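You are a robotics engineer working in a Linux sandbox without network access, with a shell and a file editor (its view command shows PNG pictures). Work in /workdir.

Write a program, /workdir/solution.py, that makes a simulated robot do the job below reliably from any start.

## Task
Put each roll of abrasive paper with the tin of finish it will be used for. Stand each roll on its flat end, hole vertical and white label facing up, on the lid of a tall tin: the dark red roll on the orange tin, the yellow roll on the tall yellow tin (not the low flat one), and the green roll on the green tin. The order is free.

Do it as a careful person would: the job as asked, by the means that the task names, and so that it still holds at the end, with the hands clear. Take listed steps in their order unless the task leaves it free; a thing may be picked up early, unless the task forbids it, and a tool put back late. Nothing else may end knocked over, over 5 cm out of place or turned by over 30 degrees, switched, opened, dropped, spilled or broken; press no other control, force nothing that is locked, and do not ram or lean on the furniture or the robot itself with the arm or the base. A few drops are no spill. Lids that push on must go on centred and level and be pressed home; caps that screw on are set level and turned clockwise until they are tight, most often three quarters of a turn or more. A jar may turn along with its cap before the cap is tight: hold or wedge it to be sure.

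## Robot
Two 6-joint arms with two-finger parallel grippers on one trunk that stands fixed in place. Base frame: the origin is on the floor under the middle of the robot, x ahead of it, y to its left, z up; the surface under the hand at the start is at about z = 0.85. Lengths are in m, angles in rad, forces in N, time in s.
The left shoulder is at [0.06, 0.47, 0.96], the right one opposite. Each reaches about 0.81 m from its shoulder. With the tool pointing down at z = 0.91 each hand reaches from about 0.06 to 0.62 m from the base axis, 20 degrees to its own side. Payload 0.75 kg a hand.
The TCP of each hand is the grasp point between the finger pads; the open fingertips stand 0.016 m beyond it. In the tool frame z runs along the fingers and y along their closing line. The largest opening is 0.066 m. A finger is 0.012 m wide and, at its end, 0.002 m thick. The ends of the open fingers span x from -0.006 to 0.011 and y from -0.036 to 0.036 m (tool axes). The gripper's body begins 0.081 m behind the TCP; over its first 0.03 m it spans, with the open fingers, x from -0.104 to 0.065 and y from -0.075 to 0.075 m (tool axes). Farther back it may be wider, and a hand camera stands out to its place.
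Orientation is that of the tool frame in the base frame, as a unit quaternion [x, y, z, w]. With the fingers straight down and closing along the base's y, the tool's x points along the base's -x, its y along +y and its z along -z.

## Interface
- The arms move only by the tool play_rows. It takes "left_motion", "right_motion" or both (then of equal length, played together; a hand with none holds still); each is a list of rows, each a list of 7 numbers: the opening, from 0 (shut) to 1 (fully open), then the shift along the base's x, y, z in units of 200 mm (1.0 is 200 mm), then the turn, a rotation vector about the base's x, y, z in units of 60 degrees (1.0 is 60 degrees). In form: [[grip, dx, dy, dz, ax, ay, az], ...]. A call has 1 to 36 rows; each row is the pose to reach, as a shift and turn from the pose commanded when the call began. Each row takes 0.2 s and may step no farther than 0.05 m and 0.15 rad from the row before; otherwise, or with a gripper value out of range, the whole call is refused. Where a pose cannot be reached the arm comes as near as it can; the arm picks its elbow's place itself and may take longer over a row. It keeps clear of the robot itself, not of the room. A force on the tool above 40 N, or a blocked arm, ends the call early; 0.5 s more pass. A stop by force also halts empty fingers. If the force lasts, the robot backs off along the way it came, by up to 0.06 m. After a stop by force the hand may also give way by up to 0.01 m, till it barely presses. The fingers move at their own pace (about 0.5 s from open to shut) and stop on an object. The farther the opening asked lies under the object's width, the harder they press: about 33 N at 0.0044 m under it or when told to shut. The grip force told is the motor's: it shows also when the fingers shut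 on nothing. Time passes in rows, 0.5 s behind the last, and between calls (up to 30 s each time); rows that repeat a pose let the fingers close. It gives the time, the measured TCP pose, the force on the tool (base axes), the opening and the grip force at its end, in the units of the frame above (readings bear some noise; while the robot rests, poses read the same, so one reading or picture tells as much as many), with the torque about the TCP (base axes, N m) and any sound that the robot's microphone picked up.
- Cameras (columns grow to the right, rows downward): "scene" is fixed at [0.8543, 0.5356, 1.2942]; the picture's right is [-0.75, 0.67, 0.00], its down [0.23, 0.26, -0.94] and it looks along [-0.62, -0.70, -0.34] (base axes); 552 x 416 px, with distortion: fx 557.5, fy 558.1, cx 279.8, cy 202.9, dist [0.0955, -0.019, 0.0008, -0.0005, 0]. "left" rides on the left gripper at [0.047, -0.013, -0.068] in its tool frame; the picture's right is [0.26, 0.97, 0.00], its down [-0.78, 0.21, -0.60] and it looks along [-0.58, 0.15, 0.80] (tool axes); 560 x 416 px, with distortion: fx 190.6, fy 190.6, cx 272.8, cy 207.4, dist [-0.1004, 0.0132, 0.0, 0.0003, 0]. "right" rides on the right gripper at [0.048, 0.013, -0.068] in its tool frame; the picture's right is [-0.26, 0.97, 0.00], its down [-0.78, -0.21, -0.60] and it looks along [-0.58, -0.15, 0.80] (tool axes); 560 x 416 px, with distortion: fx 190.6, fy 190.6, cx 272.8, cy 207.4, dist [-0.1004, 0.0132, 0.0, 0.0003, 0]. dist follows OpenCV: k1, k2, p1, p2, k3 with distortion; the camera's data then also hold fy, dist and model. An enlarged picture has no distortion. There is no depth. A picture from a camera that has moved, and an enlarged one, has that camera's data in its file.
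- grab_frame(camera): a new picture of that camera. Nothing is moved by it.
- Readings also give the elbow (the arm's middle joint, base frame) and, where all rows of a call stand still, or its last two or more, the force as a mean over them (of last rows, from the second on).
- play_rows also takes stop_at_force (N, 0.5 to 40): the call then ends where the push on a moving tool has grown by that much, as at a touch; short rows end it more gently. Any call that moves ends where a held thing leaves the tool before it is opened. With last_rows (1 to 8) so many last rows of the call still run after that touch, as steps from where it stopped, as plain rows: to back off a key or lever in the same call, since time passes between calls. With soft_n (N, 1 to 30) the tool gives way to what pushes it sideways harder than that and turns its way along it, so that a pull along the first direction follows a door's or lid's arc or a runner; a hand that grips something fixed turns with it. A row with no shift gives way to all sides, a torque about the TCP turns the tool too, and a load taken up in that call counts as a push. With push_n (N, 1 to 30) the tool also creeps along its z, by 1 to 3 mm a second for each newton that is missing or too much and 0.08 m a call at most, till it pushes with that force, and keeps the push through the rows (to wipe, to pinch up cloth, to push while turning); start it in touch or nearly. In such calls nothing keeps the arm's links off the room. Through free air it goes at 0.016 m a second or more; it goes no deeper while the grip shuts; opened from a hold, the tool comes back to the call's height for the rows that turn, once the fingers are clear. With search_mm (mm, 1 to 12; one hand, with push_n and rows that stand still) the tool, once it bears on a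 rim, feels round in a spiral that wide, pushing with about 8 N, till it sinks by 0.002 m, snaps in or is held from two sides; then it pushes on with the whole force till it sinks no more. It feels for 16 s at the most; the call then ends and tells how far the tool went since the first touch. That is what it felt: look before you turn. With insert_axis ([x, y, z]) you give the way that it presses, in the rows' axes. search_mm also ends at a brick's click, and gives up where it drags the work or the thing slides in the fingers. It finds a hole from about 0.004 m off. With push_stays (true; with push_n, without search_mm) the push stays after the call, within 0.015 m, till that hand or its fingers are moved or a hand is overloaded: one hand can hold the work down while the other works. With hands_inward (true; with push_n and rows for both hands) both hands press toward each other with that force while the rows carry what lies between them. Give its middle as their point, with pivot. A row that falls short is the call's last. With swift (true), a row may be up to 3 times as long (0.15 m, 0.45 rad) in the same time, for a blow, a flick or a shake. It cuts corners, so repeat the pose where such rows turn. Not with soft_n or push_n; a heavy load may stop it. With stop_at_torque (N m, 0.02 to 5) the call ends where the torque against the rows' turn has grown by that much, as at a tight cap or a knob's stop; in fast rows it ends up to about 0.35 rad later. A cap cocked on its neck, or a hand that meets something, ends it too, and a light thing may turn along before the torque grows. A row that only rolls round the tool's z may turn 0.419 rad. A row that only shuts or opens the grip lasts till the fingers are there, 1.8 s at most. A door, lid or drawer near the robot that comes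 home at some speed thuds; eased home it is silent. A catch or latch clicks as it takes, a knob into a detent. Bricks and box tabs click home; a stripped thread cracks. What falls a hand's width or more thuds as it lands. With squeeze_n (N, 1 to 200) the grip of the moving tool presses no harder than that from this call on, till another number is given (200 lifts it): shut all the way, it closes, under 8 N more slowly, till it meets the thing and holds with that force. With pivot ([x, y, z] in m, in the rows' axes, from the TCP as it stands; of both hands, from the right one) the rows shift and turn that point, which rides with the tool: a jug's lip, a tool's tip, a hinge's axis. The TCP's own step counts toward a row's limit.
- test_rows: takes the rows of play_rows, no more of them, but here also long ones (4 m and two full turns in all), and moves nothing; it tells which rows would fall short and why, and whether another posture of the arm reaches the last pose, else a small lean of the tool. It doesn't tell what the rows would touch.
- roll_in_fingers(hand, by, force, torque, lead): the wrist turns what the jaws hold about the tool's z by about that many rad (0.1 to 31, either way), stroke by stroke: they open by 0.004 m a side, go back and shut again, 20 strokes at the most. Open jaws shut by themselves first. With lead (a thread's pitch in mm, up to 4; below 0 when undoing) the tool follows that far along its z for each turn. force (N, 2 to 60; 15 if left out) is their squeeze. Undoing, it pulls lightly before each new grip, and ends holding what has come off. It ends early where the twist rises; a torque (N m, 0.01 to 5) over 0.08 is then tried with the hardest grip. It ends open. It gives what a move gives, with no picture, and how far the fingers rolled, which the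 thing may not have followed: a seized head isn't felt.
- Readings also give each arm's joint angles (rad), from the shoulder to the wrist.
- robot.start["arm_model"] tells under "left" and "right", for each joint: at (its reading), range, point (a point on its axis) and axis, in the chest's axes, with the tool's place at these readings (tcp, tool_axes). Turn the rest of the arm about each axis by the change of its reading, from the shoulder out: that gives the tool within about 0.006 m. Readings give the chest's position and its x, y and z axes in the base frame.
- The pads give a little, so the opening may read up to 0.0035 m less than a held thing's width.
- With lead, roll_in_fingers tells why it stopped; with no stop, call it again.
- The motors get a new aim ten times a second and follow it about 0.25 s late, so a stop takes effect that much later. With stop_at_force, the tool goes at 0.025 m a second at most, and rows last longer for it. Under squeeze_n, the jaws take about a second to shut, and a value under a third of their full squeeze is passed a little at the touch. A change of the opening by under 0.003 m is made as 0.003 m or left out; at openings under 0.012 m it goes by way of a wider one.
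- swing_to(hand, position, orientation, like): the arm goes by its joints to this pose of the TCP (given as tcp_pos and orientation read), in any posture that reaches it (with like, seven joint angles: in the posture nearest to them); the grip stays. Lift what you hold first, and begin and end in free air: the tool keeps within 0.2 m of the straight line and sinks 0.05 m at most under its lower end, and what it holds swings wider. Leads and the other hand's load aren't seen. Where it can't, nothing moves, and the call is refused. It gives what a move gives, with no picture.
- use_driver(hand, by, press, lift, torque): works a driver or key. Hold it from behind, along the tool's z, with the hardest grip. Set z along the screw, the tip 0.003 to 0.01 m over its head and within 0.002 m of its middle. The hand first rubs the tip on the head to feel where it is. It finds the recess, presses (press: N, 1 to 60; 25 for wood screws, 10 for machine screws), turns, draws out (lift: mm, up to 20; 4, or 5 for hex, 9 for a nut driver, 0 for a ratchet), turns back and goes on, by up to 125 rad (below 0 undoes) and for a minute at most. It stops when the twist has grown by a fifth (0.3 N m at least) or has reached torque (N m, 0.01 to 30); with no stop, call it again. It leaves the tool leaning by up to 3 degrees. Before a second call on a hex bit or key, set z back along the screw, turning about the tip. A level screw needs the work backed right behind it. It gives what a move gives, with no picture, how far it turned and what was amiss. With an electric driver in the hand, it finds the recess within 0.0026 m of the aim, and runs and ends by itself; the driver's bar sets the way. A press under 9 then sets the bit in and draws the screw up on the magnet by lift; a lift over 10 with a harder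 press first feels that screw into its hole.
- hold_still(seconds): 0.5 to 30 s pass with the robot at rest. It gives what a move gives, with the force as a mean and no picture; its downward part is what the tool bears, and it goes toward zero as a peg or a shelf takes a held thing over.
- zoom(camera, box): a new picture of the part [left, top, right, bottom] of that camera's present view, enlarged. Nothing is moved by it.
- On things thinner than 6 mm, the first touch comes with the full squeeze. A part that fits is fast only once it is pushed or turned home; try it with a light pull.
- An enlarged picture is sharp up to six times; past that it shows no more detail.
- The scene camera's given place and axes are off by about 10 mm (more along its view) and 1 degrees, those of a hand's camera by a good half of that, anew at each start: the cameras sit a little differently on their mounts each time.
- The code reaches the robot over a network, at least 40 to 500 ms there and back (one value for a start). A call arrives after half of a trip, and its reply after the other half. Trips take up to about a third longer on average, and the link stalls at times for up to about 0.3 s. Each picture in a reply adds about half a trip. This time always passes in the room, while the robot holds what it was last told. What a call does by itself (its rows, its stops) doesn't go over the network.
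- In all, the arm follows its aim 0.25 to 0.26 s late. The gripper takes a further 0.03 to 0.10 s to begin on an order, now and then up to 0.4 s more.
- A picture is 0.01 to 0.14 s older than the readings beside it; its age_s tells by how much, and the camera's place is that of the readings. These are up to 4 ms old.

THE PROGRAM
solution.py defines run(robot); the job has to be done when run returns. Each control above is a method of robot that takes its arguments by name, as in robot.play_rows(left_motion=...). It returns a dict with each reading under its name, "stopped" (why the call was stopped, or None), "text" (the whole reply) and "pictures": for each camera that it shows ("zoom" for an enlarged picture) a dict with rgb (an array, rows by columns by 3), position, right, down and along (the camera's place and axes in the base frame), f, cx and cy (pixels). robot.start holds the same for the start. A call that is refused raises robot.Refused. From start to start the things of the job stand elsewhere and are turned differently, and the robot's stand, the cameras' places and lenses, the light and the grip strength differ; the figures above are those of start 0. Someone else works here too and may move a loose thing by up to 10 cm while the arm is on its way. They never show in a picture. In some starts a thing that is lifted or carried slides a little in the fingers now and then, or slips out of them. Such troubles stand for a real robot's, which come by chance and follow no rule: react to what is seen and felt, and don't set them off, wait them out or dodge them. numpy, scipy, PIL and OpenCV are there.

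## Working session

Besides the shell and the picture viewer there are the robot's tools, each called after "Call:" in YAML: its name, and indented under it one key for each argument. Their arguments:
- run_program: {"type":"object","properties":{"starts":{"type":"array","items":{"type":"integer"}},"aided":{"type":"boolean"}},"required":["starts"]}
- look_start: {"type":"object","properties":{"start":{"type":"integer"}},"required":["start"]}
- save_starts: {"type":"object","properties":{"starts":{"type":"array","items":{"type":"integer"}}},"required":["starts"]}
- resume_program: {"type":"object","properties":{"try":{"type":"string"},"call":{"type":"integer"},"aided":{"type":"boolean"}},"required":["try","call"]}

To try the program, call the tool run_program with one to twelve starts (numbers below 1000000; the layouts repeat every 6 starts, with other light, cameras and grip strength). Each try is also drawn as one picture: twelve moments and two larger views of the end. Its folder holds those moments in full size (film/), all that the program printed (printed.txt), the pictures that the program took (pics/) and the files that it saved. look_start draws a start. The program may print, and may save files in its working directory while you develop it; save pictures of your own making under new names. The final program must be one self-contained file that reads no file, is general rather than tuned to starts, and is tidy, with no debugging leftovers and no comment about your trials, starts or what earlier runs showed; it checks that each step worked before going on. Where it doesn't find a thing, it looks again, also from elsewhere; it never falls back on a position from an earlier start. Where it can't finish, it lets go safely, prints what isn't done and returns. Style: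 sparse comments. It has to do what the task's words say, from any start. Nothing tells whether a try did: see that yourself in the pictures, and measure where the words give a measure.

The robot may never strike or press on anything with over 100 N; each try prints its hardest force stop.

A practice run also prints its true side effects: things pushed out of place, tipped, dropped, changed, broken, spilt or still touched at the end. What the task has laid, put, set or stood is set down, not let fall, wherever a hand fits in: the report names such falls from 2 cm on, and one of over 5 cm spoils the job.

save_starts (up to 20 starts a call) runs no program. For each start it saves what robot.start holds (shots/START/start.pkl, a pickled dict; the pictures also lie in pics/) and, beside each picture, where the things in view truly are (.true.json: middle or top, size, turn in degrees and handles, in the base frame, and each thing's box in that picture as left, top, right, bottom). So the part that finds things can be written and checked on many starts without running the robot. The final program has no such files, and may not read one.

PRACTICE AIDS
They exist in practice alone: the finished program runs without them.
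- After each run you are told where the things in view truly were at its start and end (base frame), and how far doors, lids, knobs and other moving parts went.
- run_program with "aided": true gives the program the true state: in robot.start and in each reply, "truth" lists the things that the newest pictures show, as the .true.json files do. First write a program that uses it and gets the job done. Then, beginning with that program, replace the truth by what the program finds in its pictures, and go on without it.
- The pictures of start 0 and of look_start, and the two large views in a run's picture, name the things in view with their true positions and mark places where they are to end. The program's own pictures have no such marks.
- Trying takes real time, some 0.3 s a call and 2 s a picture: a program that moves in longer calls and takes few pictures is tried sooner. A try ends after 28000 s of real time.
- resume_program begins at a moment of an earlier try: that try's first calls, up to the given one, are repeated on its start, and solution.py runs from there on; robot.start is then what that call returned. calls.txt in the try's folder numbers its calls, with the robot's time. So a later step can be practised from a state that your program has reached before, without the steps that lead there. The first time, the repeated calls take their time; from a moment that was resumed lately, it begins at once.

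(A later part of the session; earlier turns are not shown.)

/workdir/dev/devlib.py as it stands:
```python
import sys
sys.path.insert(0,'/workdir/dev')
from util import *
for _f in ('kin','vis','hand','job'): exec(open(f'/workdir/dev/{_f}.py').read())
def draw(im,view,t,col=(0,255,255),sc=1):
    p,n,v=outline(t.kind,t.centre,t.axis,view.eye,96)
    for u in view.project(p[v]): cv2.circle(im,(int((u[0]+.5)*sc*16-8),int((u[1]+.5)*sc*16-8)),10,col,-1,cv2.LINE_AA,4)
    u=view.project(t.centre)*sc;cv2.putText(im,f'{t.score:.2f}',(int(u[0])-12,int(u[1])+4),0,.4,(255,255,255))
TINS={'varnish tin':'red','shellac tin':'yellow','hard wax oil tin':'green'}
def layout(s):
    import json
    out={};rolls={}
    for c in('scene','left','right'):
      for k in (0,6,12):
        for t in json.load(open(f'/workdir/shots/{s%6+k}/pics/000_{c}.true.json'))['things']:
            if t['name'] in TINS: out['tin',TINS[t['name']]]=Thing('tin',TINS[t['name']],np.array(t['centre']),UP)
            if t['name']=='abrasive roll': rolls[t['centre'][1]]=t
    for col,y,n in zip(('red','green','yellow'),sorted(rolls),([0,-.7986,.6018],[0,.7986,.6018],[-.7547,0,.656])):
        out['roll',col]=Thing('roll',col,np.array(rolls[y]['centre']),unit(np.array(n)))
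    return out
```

```bash
cd /workdir; wc -l dev/*.py; cat dev/kin.py; cat /tmp/p.py
```

```text
   52 dev/collect.py
   60 dev/collect2.py
   20 dev/devlib.py
  136 dev/hand.py
  371 dev/job.py
   80 dev/kin.py
   43 dev/rec.py
   12 dev/util.py
  309 dev/vis.py
 1083 total
import cv2
import numpy as np
from scipy.spatial.transform import Rotation

UP = np.array([0.0, 0.0, 1.0])


def unit(v):
    return v / np.maximum(np.linalg.norm(v, axis=-1, keepdims=True), 1e-12)


def turn(rotvec):
    return Rotation.from_rotvec(rotvec).as_matrix()


def rotvec(matrix):
    return Rotation.from_matrix(matrix).as_rotvec()


def pose(position, axes):
    T = np.zeros(np.shape(position)[:-1] + (4, 4))
    T[..., :3, :3], T[..., :3, 3], T[..., 3, 3] = axes, position, 1.0
    return T


def apply(T, points):
    return points @ np.swapaxes(T[..., :3, :3], -1, -2) + T[..., None, :3, 3]


def shifted(T, shift):
    return pose(T[..., :3, 3] + shift, T[..., :3, :3])


def between(A, B, n):
    s = np.arange(1, n + 1)[:, None] / n
    return pose(A[:3, 3] + s * (B[:3, 3] - A[:3, 3]), turn(s * rotvec(B[:3, :3] @ A[:3, :3].T)) @ A[:3, :3])


def spin(axis, angles):
    return turn(np.asarray(angles)[..., None] * np.eye(3)[axis])


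class Kinematics:
    """Closed-form model of a waist, shoulder, elbow and spherical wrist."""

    def __init__(self, model, chest):
        points, at = np.array(model["point"]), model["at"]
        self.shoulder = points[1] + chest
        upper, fore = points[3] - points[1], points[5] - points[3]
        self.upper, self.fore = np.linalg.norm(upper), np.linalg.norm(fore)
        self.hand = np.linalg.norm(model["tcp"] - points[5])
        self.crank = at[3] - np.arccos(unit(upper) @ unit(fore))
        self.sign = np.sign(model["axis"][0][2])
        self.limits = np.delete(np.array(model["range"]), 2, axis=0)

    def joints(self, q):
        waist = spin(2, self.sign * q[..., 0])
        elbow = self.shoulder + self.upper * (waist @ spin(1, q[..., 1] + self.crank))[..., 2]
        fore = waist @ spin(1, q[..., 1] + q[..., 2])
        wrist = elbow + self.fore * fore[..., 2]
        axes = fore @ spin(2, self.sign * q[..., 3]) @ spin(1, q[..., 4]) @ spin(2, self.sign * q[..., 5])
        return elbow, wrist, pose(wrist + self.hand * axes[..., 2], axes)

    def forward(self, q):
        return self.joints(q)[2]

    def inverse(self, T):
        """Joint angles, and how far (rad) they stay from the limits and singular postures."""
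        w = T[..., :3, 3] - self.hand * T[..., :3, 2] - self.shoulder
        yaw, out = np.arctan2(w[..., 1], w[..., 0]), np.hypot(w[..., 0], w[..., 1])
        cosine = (out ** 2 + w[..., 2] ** 2 - self.upper ** 2 - self.fore ** 2) / (2 * self.upper * self.fore)
        bend = np.arccos(np.clip(cosine, -1, 1))
        lift = np.arctan2(out, w[..., 2]) - np.arctan2(self.fore * np.sin(bend), self.upper + self.fore * np.cos(bend))
        M = np.swapaxes(spin(2, yaw) @ spin(1, lift + bend), -1, -2) @ T[..., :3, :3]
        q = np.stack([self.sign * yaw, lift - self.crank, bend + self.crank,
                      self.sign * np.arctan2(M[..., 1, 2], M[..., 0, 2]), np.arccos(np.clip(M[..., 2, 2], -1, 1)),
                      self.sign * np.arctan2(M[..., 2, 1], -M[..., 2, 0])], -1)
        slack = np.minimum(q - self.limits[:, 0], self.limits[:, 1] - q).min(-1)
        stretch = np.where(cosine < 1, bend, 1 - cosine) - 0.12
        return q, np.minimum.reduce([slack, stretch, q[..., 4] - 0.15, 5 * (out - 0.12)])
import sys;sys.path.insert(0,'dev')
from devlib import *
import types,time
for s in range(6):
    d=pickle.load(open(f'shots/{s}/start.pkl','rb'));J=Job(types.SimpleNamespace(start=d));J.things=layout(s)
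    for t in J.things.values():
        if t.kind=='roll': J.props.append((flat(t.centre - 0.068 * unit(flat(t.axis))) + (TABLE_Z + 0.035) * UP, UP, 0.04, 0.07))
    for c in COLOURS:
        t0=time.time();p=J.plan(J.things['roll',c],J.lid(c),UP)
        if p is None: print(s,c,None);continue
        cost,hand,load,T,q,lean,side,qp=p
        print(s,c,hand.name,round(cost,2),round(np.degrees(lean)),side,q.round(2),qp.round(2),'z',T[:3,2].round(2),round(time.time()-t0,2))
        J.things['roll',c]=Thing('roll',c,J.lid(c),UP)
print(J.rest_posture(J.hands[0]),J.rest_posture(J.hands[1]))
t0=time.time();print(len(J.viewpoints(J.hands[0],np.array([.43,.13,.9]),1.25,.33)),time.time()-t0)
```

```bash
cd /workdir; cat dev/vis.py
```

```text
TABLE_Z = 0.85
ROLL_R, HOLE_R, ROLL_H = 0.050, 0.0254, 0.036
TIN_R, TIN_H = 0.055, 0.118
WRAP_R, WRAP_LOW, WRAP_HIGH = 0.0541, -0.0508, 0.0494
LID_Z = TABLE_Z + TIN_H

# Typical colours as (ln R/G, ln G/B).
CHROMA = {
    ("roll", "red"): (0.51, 0.15), ("roll", "yellow"): (0.17, 0.54), ("roll", "green"): (-0.27, 0.19),
    ("tin", "red"): (0.63, 0.48), ("tin", "yellow"): (0.19, 0.54), ("tin", "green"): (-0.17, 0.25),
}


def chroma(rgb):
    log = np.log(np.maximum(rgb, 0) + 6.0)
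    return log[..., :2] - log[..., 1:]


def likeness(values, colour, spread=1.0):
    """1 for the same colour, falling off more slowly with saturation than with hue."""
    along = unit(np.array(colour))
    d = values - colour
    return np.exp(-0.5 * ((d @ along / 0.12) ** 2 + (d @ [-along[1], along[0]] / 0.075) ** 2) / spread ** 2)


def perpendiculars(axis, towards):
    first = unit(towards - (towards * axis).sum(-1, keepdims=True) * axis + 1e-7 * np.cross(axis, [0.6, 0.7, 0.3]))
    return first, np.cross(axis, first)


class View:
    """A picture with its camera, and a mask of where the fingers leave the view free."""

    def __init__(self, picture):
        self.rgb = cv2.GaussianBlur(picture["rgb"].astype(np.float32), (0, 0), 0.7)
        self.chroma = chroma(cv2.GaussianBlur(self.rgb, (0, 0), 0.9))
        axes = np.stack([picture["right"], picture["down"], picture["along"]], -1)
        self.place(pose(np.array(picture["position"]), turn(rotvec(axes))))
        self.f, self.fy = picture["f"], picture.get("fy", picture["f"])
        self.cx, self.cy = picture["cx"], picture["cy"]
        self.dist = picture.get("dist", np.zeros(5))
        self.free = np.zeros(self.rgb.shape[:2], np.float32)
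        self.free[3:-3, 3:-3] = 1

    def place(self, T):
        self.pose, self.eye = T, T[:3, 3]

    def project(self, points):
        p = (points - self.eye) @ self.pose[:3, :3]
        depth = np.maximum(p[..., 2], 1e-4)
        x, y = p[..., 0] / depth, p[..., 1] / depth
        k1, k2, p1, p2, k3 = self.dist
        r2 = np.minimum(x * x + y * y, 6.0)
        gain = 1 + r2 * (k1 + r2 * (k2 + r2 * k3))
        u = self.cx + self.f * (x * gain + 2 * p1 * x * y + p2 * (r2 + 2 * x * x))
        v = self.cy + self.fy * (y * gain + 2 * p2 * x * y + p1 * (r2 + 2 * y * y))
        return np.clip(np.stack([u, v], -1), -3000, 3000)

    def sample(self, image, points):
        uv = self.project(points).astype(np.float32)
        flat = np.resize(uv, (uv.size // 2048 + 1, 1024, 2))
        out = cv2.remap(image.astype(np.float32, copy=False), flat, None, cv2.INTER_LINEAR)
        return out.reshape((-1,) + image.shape[2:])[:uv.size // 2].reshape(uv.shape[:-1] + image.shape[2:])

    def hide(self, points):
        hull = cv2.convexHull(self.project(points).astype(np.int32))
        cv2.fillConvexPoly(self.free, hull, 0)
        cv2.polylines(self.free, [hull], True, 0, 5)


def outline(kind, centre, axis, eye, n):
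    """Points on the border of a thing's coloured surface, their outward normals and whether they face the eye."""
    centre, axis = centre[..., None, :], axis[..., None, :]
    first, second = perpendiculars(axis, eye - centre)
    height = ((eye - centre) * axis).sum(-1, keepdims=True)
    radius = ROLL_R if kind == "roll" else WRAP_R
    graze = np.arccos(np.minimum(radius / np.maximum(((eye - centre) * first).sum(-1, keepdims=True), 1e-6), 1))
    parts = []

    def arc(angles, r, level, outward, valid=True):
        radial = np.cos(angles) * first + np.sin(angles) * second
        parts.append((centre + r * radial + level * axis, np.cross(axis, radial), outward(radial), valid))

    def sides(low, high, m):
        for angle in (graze, -graze):
            radial = np.cos(angle) * first + np.sin(angle) * second
            parts.append((centre + radius * radial + np.linspace(low, high, m)[:, None] * axis, axis, radial, graze > 0.3))

    s = (np.arange(n)[:, None] + 0.5) / n * 2 - 1
    if kind == "roll":
        near = np.where(height > 0, 0.5, -0.5) * ROLL_H
        face_seen = np.abs(height) > ROLL_H / 2
        level = np.where(np.abs(s * np.pi) < graze, -near, near)
        arc(s * np.pi, ROLL_R, level, lambda radial: ROLL_R * radial + level * axis)
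        ring = (np.arange(2 * n // 3)[:, None] + 0.5) / (2 * n // 3) * 2 * np.pi
        arc(ring, HOLE_R, near, lambda radial: -radial, face_seen & (np.abs(height) - ROLL_H / 2 > 0.2 * np.linalg.norm(eye - centre, axis=-1, keepdims=True)))
        sides(-0.3 * ROLL_H, 0.3 * ROLL_H, max(2, n // 12))
    else:
        arc(s[::2] * graze * 0.95, WRAP_R, WRAP_HIGH, lambda radial: axis, graze > 0.3)
        arc(s[::2] * graze * 0.95, WRAP_R, WRAP_LOW, lambda radial: -axis, graze > 0.3)
        sides(WRAP_LOW + 0.01, WRAP_HIGH - 0.01, n // 4)
    points, tangent, hint, valid = (np.concatenate([np.broadcast_to(part[i], part[0].shape) for part in parts], -2) for i in range(4))
    normal = unit(np.cross(tangent, points - eye))
    return points, normal * np.sign((normal * hint).sum(-1, keepdims=True)), valid[..., 0]


def find_edges(view, points, normals, reach, weigh):
    """Offset (m) and strength of the best edge along each normal, and the size of a pixel there."""
    pixel = 1e-3 / np.maximum(np.linalg.norm(view.project(points + 1e-3 * normals) - view.project(points), axis=-1), 1e-3)
    step = np.maximum(reach / 12, 0.4 * pixel)
    line = points[:, None] + (np.arange(-19, 20) * step[:, None])[..., None] * normals[:, None]
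    rgb = view.sample(view.rgb, line)
    inner = (rgb[:, :25] + rgb[:, 1:26] + rgb[:, 2:27]) / 3
    outer = (rgb[:, 12:37] + rgb[:, 13:38] + rgb[:, 14:39]) / 3
    slope = np.linalg.norm(rgb[:, 9:34] + rgb[:, 8:33] - rgb[:, 6:31] - rgb[:, 5:30], axis=-1)
    peak = np.zeros(slope.shape, bool)
    peak[:, 1:-1] = (slope[:, 1:-1] >= slope[:, :-2]) & (slope[:, 1:-1] > slope[:, 2:])
    contrast = slope / (np.linalg.norm(inner, axis=-1) + 30)
    strength = peak * contrast / (contrast + 0.15) * weigh(inner, outer)
    best = np.clip((strength * np.exp(-0.5 * (np.arange(-12, 13) / 11) ** 2)).argmax(1), 1, 23)
    row = np.arange(len(points))
    a, b, c = slope[row, best - 1], slope[row, best], slope[row, best + 1]
    offset = (best - 12 + np.clip(0.5 * (a - c) / np.minimum(a - 2 * b + c, -1e-6), -0.5, 0.5)) * step
    found = points + offset[:, None] * normals
    free = (view.sample(view.free, points) > 0.99) & (view.sample(view.free, found) > 0.99)
    return offset, strength[row, best], pixel, free


def robust_solve(jacobian, offset, weight, scale, prior, prior_offset):
    x, w = np.zeros(jacobian.shape[1]), weight / (1 + (offset / (3 * scale)) ** 2)
    for _ in range(6):
        A = jacobian.T * (w / scale ** 2)
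        x = np.linalg.solve(A @ jacobian + prior.T @ prior, A @ offset + prior.T @ prior_offset)
        w = weight / (1 + ((offset - jacobian @ x) / scale) ** 2) ** 2
    return x


class Thing:
    def __init__(self, kind, colour, centre, axis, score=0.0):
        self.kind, self.colour, self.centre, self.axis, self.score = kind, colour, centre, axis, score
        self.key = kind, colour

    def moved(self, T):
        return Thing(self.kind, self.colour, T[:3, :3] @ self.centre + T[:3, 3], T[:3, :3] @ self.axis, self.score)


def fit(view, guess, reaches=(0.010, 0.007, 0.005, 0.003, 0.002, 0.0015), tilt_sd=0.3):
    """Pulls the outline of the guess onto the picture's edges; the score is the share of it that then lies on them."""
    centre, axis = guess.centre, guess.axis
    typical = np.array(CHROMA[guess.kind, guess.colour])
    for reach in reaches + reaches[-1:]:
        points, normals, valid = outline(guess.kind, centre, axis, view.eye, 96)
        points, normals = points[valid], normals[valid]
        inside = points - 0.005 * normals
        seen = view.sample(view.chroma, inside)[view.sample(view.free, inside) > 0.99]
        seen = seen[likeness(seen, typical, 1.6) > 0.15]
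        if len(seen) < 12:
            return Thing(guess.kind, guess.colour, centre, axis)
        own = np.median(seen, 0)
        offset, strength, pixel, free = find_edges(
            view, points, normals, reach,
            lambda inner, outer: likeness(chroma(inner), own, 1.2) * (1 - 0.85 * likeness(chroma(outer), own, 0.8)))
        a, b = perpendiculars(axis, np.array([1.0, 0, 0]))
        lever = np.cross(points - centre, normals)
        jacobian = np.column_stack([normals, lever @ a, lever @ b])
        drift = np.cross(axis, guess.axis)
        x = robust_solve(jacobian, offset, strength * free, np.maximum(0.8 * pixel, reach / 4),
                         np.diag([40, 40, 40, 1 / tilt_sd, 1 / tilt_sd]), np.array([0, 0, 0, drift @ a, drift @ b]) / tilt_sd)
        centre, axis = centre + x[:3], turn(x[3] * a + x[4] * b) @ axis
    miss = (offset - jacobian @ x) / np.maximum(pixel, 0.0007)
    hit = np.exp(-0.5 * miss ** 2) * np.minimum(strength / 0.3, 1) * free
    return Thing(guess.kind, guess.colour, centre, axis, hit.sum() / max(free.sum(), 0.5 * len(free)) * likeness(own, typical, 4.0))


def rough_scores(view, kind, colour, centres, axes):
    like = cv2.GaussianBlur(likeness(view.chroma, CHROMA[kind, colour], 1.2).astype(np.float32), (0, 0), 1.0)
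    scores = []
    for i in range(0, len(centres), 4000):
        points, normals, valid = outline(kind, centres[i:i + 4000], axes[i:i + 4000], view.eye, 18)
        valid = valid & (view.sample(view.free, points) > 0.99)
        gain = view.sample(like, points - 0.008 * normals) - 0.8 * view.sample(like, points + 0.008 * normals)
        scores.append((gain * valid).sum(-1) / np.maximum(valid.sum(-1), 0.75 * valid.shape[-1]))
    return np.concatenate(scores)


def best_fit(view, kind, colour, centres, axes, tries=8, **options):
    best = Thing(kind, colour, np.zeros(3), UP)
    if len(centres):
        scores = rough_scores(view, kind, colour, centres, axes)
        for _ in range(tries):
            i = scores.argmax()
            if scores[i] < 0.1:
                break
            best = max(best, fit(view, Thing(kind, colour, centres[i], axes[i]), **options), key=lambda t: t.score)
            scores[(np.linalg.norm(centres - centres[i], axis=-1) < 0.03) & (np.abs(axes @ axes[i]) > 0.88)] = 0
    return best


def search_near(view, guess, within, tilt=0.0):
    span = np.linspace(-within, within, 2 * int(np.ceil(within / 0.006)) + 1)
    ray = guess.centre - view.eye
    a, b = perpendiculars(unit(ray), UP)
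    rays = (ray + span[:, None, None] * a + span[:, None] * b).reshape(-1, 3)
    centres = view.eye + np.concatenate([rays * (1 + k * within / np.linalg.norm(ray)) for k in (-0.6, 0, 0.6)])
    a, b = perpendiculars(guess.axis, np.array([0.6, 0.8, 0]))
    axes = np.array([guess.axis] + [turn(tilt * d) @ guess.axis for d in (a, -a, b, -b) if tilt])
    best = best_fit(view, guess.kind, guess.colour, np.repeat(centres, len(axes), 0), np.tile(axes, (len(centres), 1)),
                    tries=4, tilt_sd=0.3 if guess.kind == "roll" else 0.08)
    return max(best, fit(view, guess), key=lambda t: t.score)


def face_on(view, roll):
    """How squarely the camera sees a flat end: 0 from the side, 1 along the hole."""
    ray = view.eye - roll.centre
    return (abs(ray @ roll.axis) - ROLL_H / 2) / np.linalg.norm(ray)


def label_side(view, roll):
    """The roll's axis pointing out of its labelled end, or None if this picture doesn't tell."""
    axis = roll.axis * np.sign((view.eye - roll.centre) @ roll.axis)
    if face_on(view, roll) < 0.3:
        return None
    a, b = perpendiculars(axis, np.array([0.6, 0.8, 0]))
    angles = np.arange(90)[:, None, None] * np.pi / 45
    points = roll.centre + ROLL_H / 2 * axis + np.linspace(0.031, 0.045, 8)[:, None] * (np.cos(angles) * a + np.sin(angles) * b)
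    rgb, free = view.sample(view.rgb, points), view.sample(view.free, points) > 0.99
    if free.mean() < 0.3:
        return None
    own = np.median(chroma(rgb[free]), 0)
    white = free & (chroma(rgb) @ own < 0.55 * own @ own) & (rgb.min(-1) > 1.4 * np.median(rgb[free].min(-1)))
    patch = max(np.roll(white, k, 0)[:11].mean() for k in range(90))
    if patch > 0.2:
        return axis
    plain = free & (likeness(chroma(rgb), own, 1.3) > 0.3)
    if patch < 0.05 and min(np.roll(plain, k, 0)[:11].mean() for k in range(90)) > 0.6:
        return -axis
    return None


def rest_height(axis):
    return ROLL_H / 2 * np.abs(axis[..., 2]) + ROLL_R * np.hypot(axis[..., 0], axis[..., 1])


def search(view, kind, colour, around=(0.48, 0.0), within=0.65):
    """Best match for a tin standing on the bench, or for a roll lying there in any way or on a lid."""
    span = np.arange(-within, within, 0.01)
    grid = np.stack(np.meshgrid(around[0] + span, around[1] + span), -1).reshape(-1, 2)
    grid = grid[(grid[:, 0] > 0.15) & (grid[:, 0] < 0.85)]
    like = likeness(view.chroma, CHROMA[kind, colour], 1.2) * view.free
    stances = [(TABLE_Z + TIN_H / 2, UP[None])]
    if kind == "roll":
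        stances = [(TABLE_Z + ROLL_H / 2, UP[None]), (LID_Z + ROLL_H / 2, UP[None])]
        for tilt, count, sweep in ((0.4, 7, 2), (0.8, 12, 2), (1.2, 14, 2), (np.pi / 2, 8, 1)):
            axes = spin(2, np.arange(count) / count * sweep * np.pi) @ [np.sin(tilt), 0, np.cos(tilt)]
            stances.append((TABLE_Z + rest_height(axes[0]), axes))
    centres, axes = [], []
    for height, options in stances:
        spots = np.column_stack([grid, np.full(len(grid), height)])
        a, b = perpendiculars(unit(spots - view.eye), np.array([0.3, 0.9, 0.1]))
        share = np.mean([view.sample(like, spots + 0.032 * (np.cos(t) * a + np.sin(t) * b)) for t in np.arange(10) * np.pi / 5], 0)
        order = np.argsort(-share)[:500]
        spots = spots[order[share[order] > 0.15]]
        centres.append(np.repeat(spots, len(options), 0))
        axes.append(np.tile(options, (len(spots), 1)))
    return best_fit(view, kind, colour, np.concatenate(centres), np.concatenate(axes), tilt_sd=0.3 if kind == "roll" else 0.03)


# Straight edges of a finger that the hand camera sees, in tool axes, with y measured from the pad.
FINGER_EDGES = np.array([
    [[0.0073, 0.0020, 0.016], [0.0134, 0.0147, -0.014]],
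    [[0.0073, 0.0, 0.016], [-0.0023, 0.0, 0.016]],
    [[-0.0023, 0.0, 0.016], [-0.0182, 0.0043, -0.028]],
])


def on_fingers(points, width):
    points = points + [0, width / 2, 0]
    return np.stack([points * [1, -1, 1], points])


def finger_outline(T, width, eye):
    s = np.concatenate([np.linspace(0.06, 1, 24), np.linspace(0.25, 0.8, 6), np.linspace(0.06, 1, 24)])[:, None]
    start, end = np.repeat(FINGER_EDGES, (24, 6, 24), 0).transpose(1, 0, 2)
    points, ahead, core = (apply(T, on_fingers(p, width).reshape(-1, 3)) for p in (
        start + s * (end - start), start + (s + 1) * (end - start), start * 0 + [0.002, 0.004, 0]))
    normals = unit(np.cross(ahead - points, points - eye))
    return points, normals * np.sign((normals * (points - core)).sum(-1, keepdims=True))


def locate_fingers(view, T, width):
    """Pose of the hand as its own camera sees it, given the pose T that was read, and the share of edges found."""
    points, normals = finger_outline(T, width, view.eye)
    span = np.arange(-0.018, 0.0181, 0.0018)
    shifts = np.stack(np.meshgrid(span, span, span), -1).reshape(-1, 1, 3)
    bright = np.log(cv2.GaussianBlur(view.rgb.mean(-1), (0, 0), 1.5) + 15)
    step = view.sample(bright, (points + 0.0016 * normals)[::2] + shifts) - view.sample(bright, (points - 0.0016 * normals)[::2] + shifts)
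    seen = shifted(T, shifts[np.tanh(2 * step).mean(-1).argmax(), 0])
    for reach in (0.003, 0.002, 0.0015, 0.001, 0.001):
        points, normals = finger_outline(seen, width, view.eye)
        offset, strength, pixel, free = find_edges(
            view, points, normals, reach, lambda inner, outer: np.clip(outer.sum(-1) / (inner.sum(-1) + 30) - 1, 0, 1))
        jacobian = np.column_stack([normals, np.cross(points - seen[:3, 3], normals)])
        drift = np.r_[T[:3, 3] - seen[:3, 3], rotvec(T[:3, :3] @ seen[:3, :3].T)]
        stiffness = np.diag([100, 100, 100, 400, 400, 400])
        x = robust_solve(jacobian, offset, strength * free, np.maximum(pixel, reach / 4), stiffness, stiffness @ drift)
        seen = pose(seen[:3, 3] + x[:3], turn(x[3:]) @ seen[:3, :3])
    return seen, np.mean((np.abs(offset - jacobian @ x) < 1.5 * pixel) & (strength > 0.3))
```

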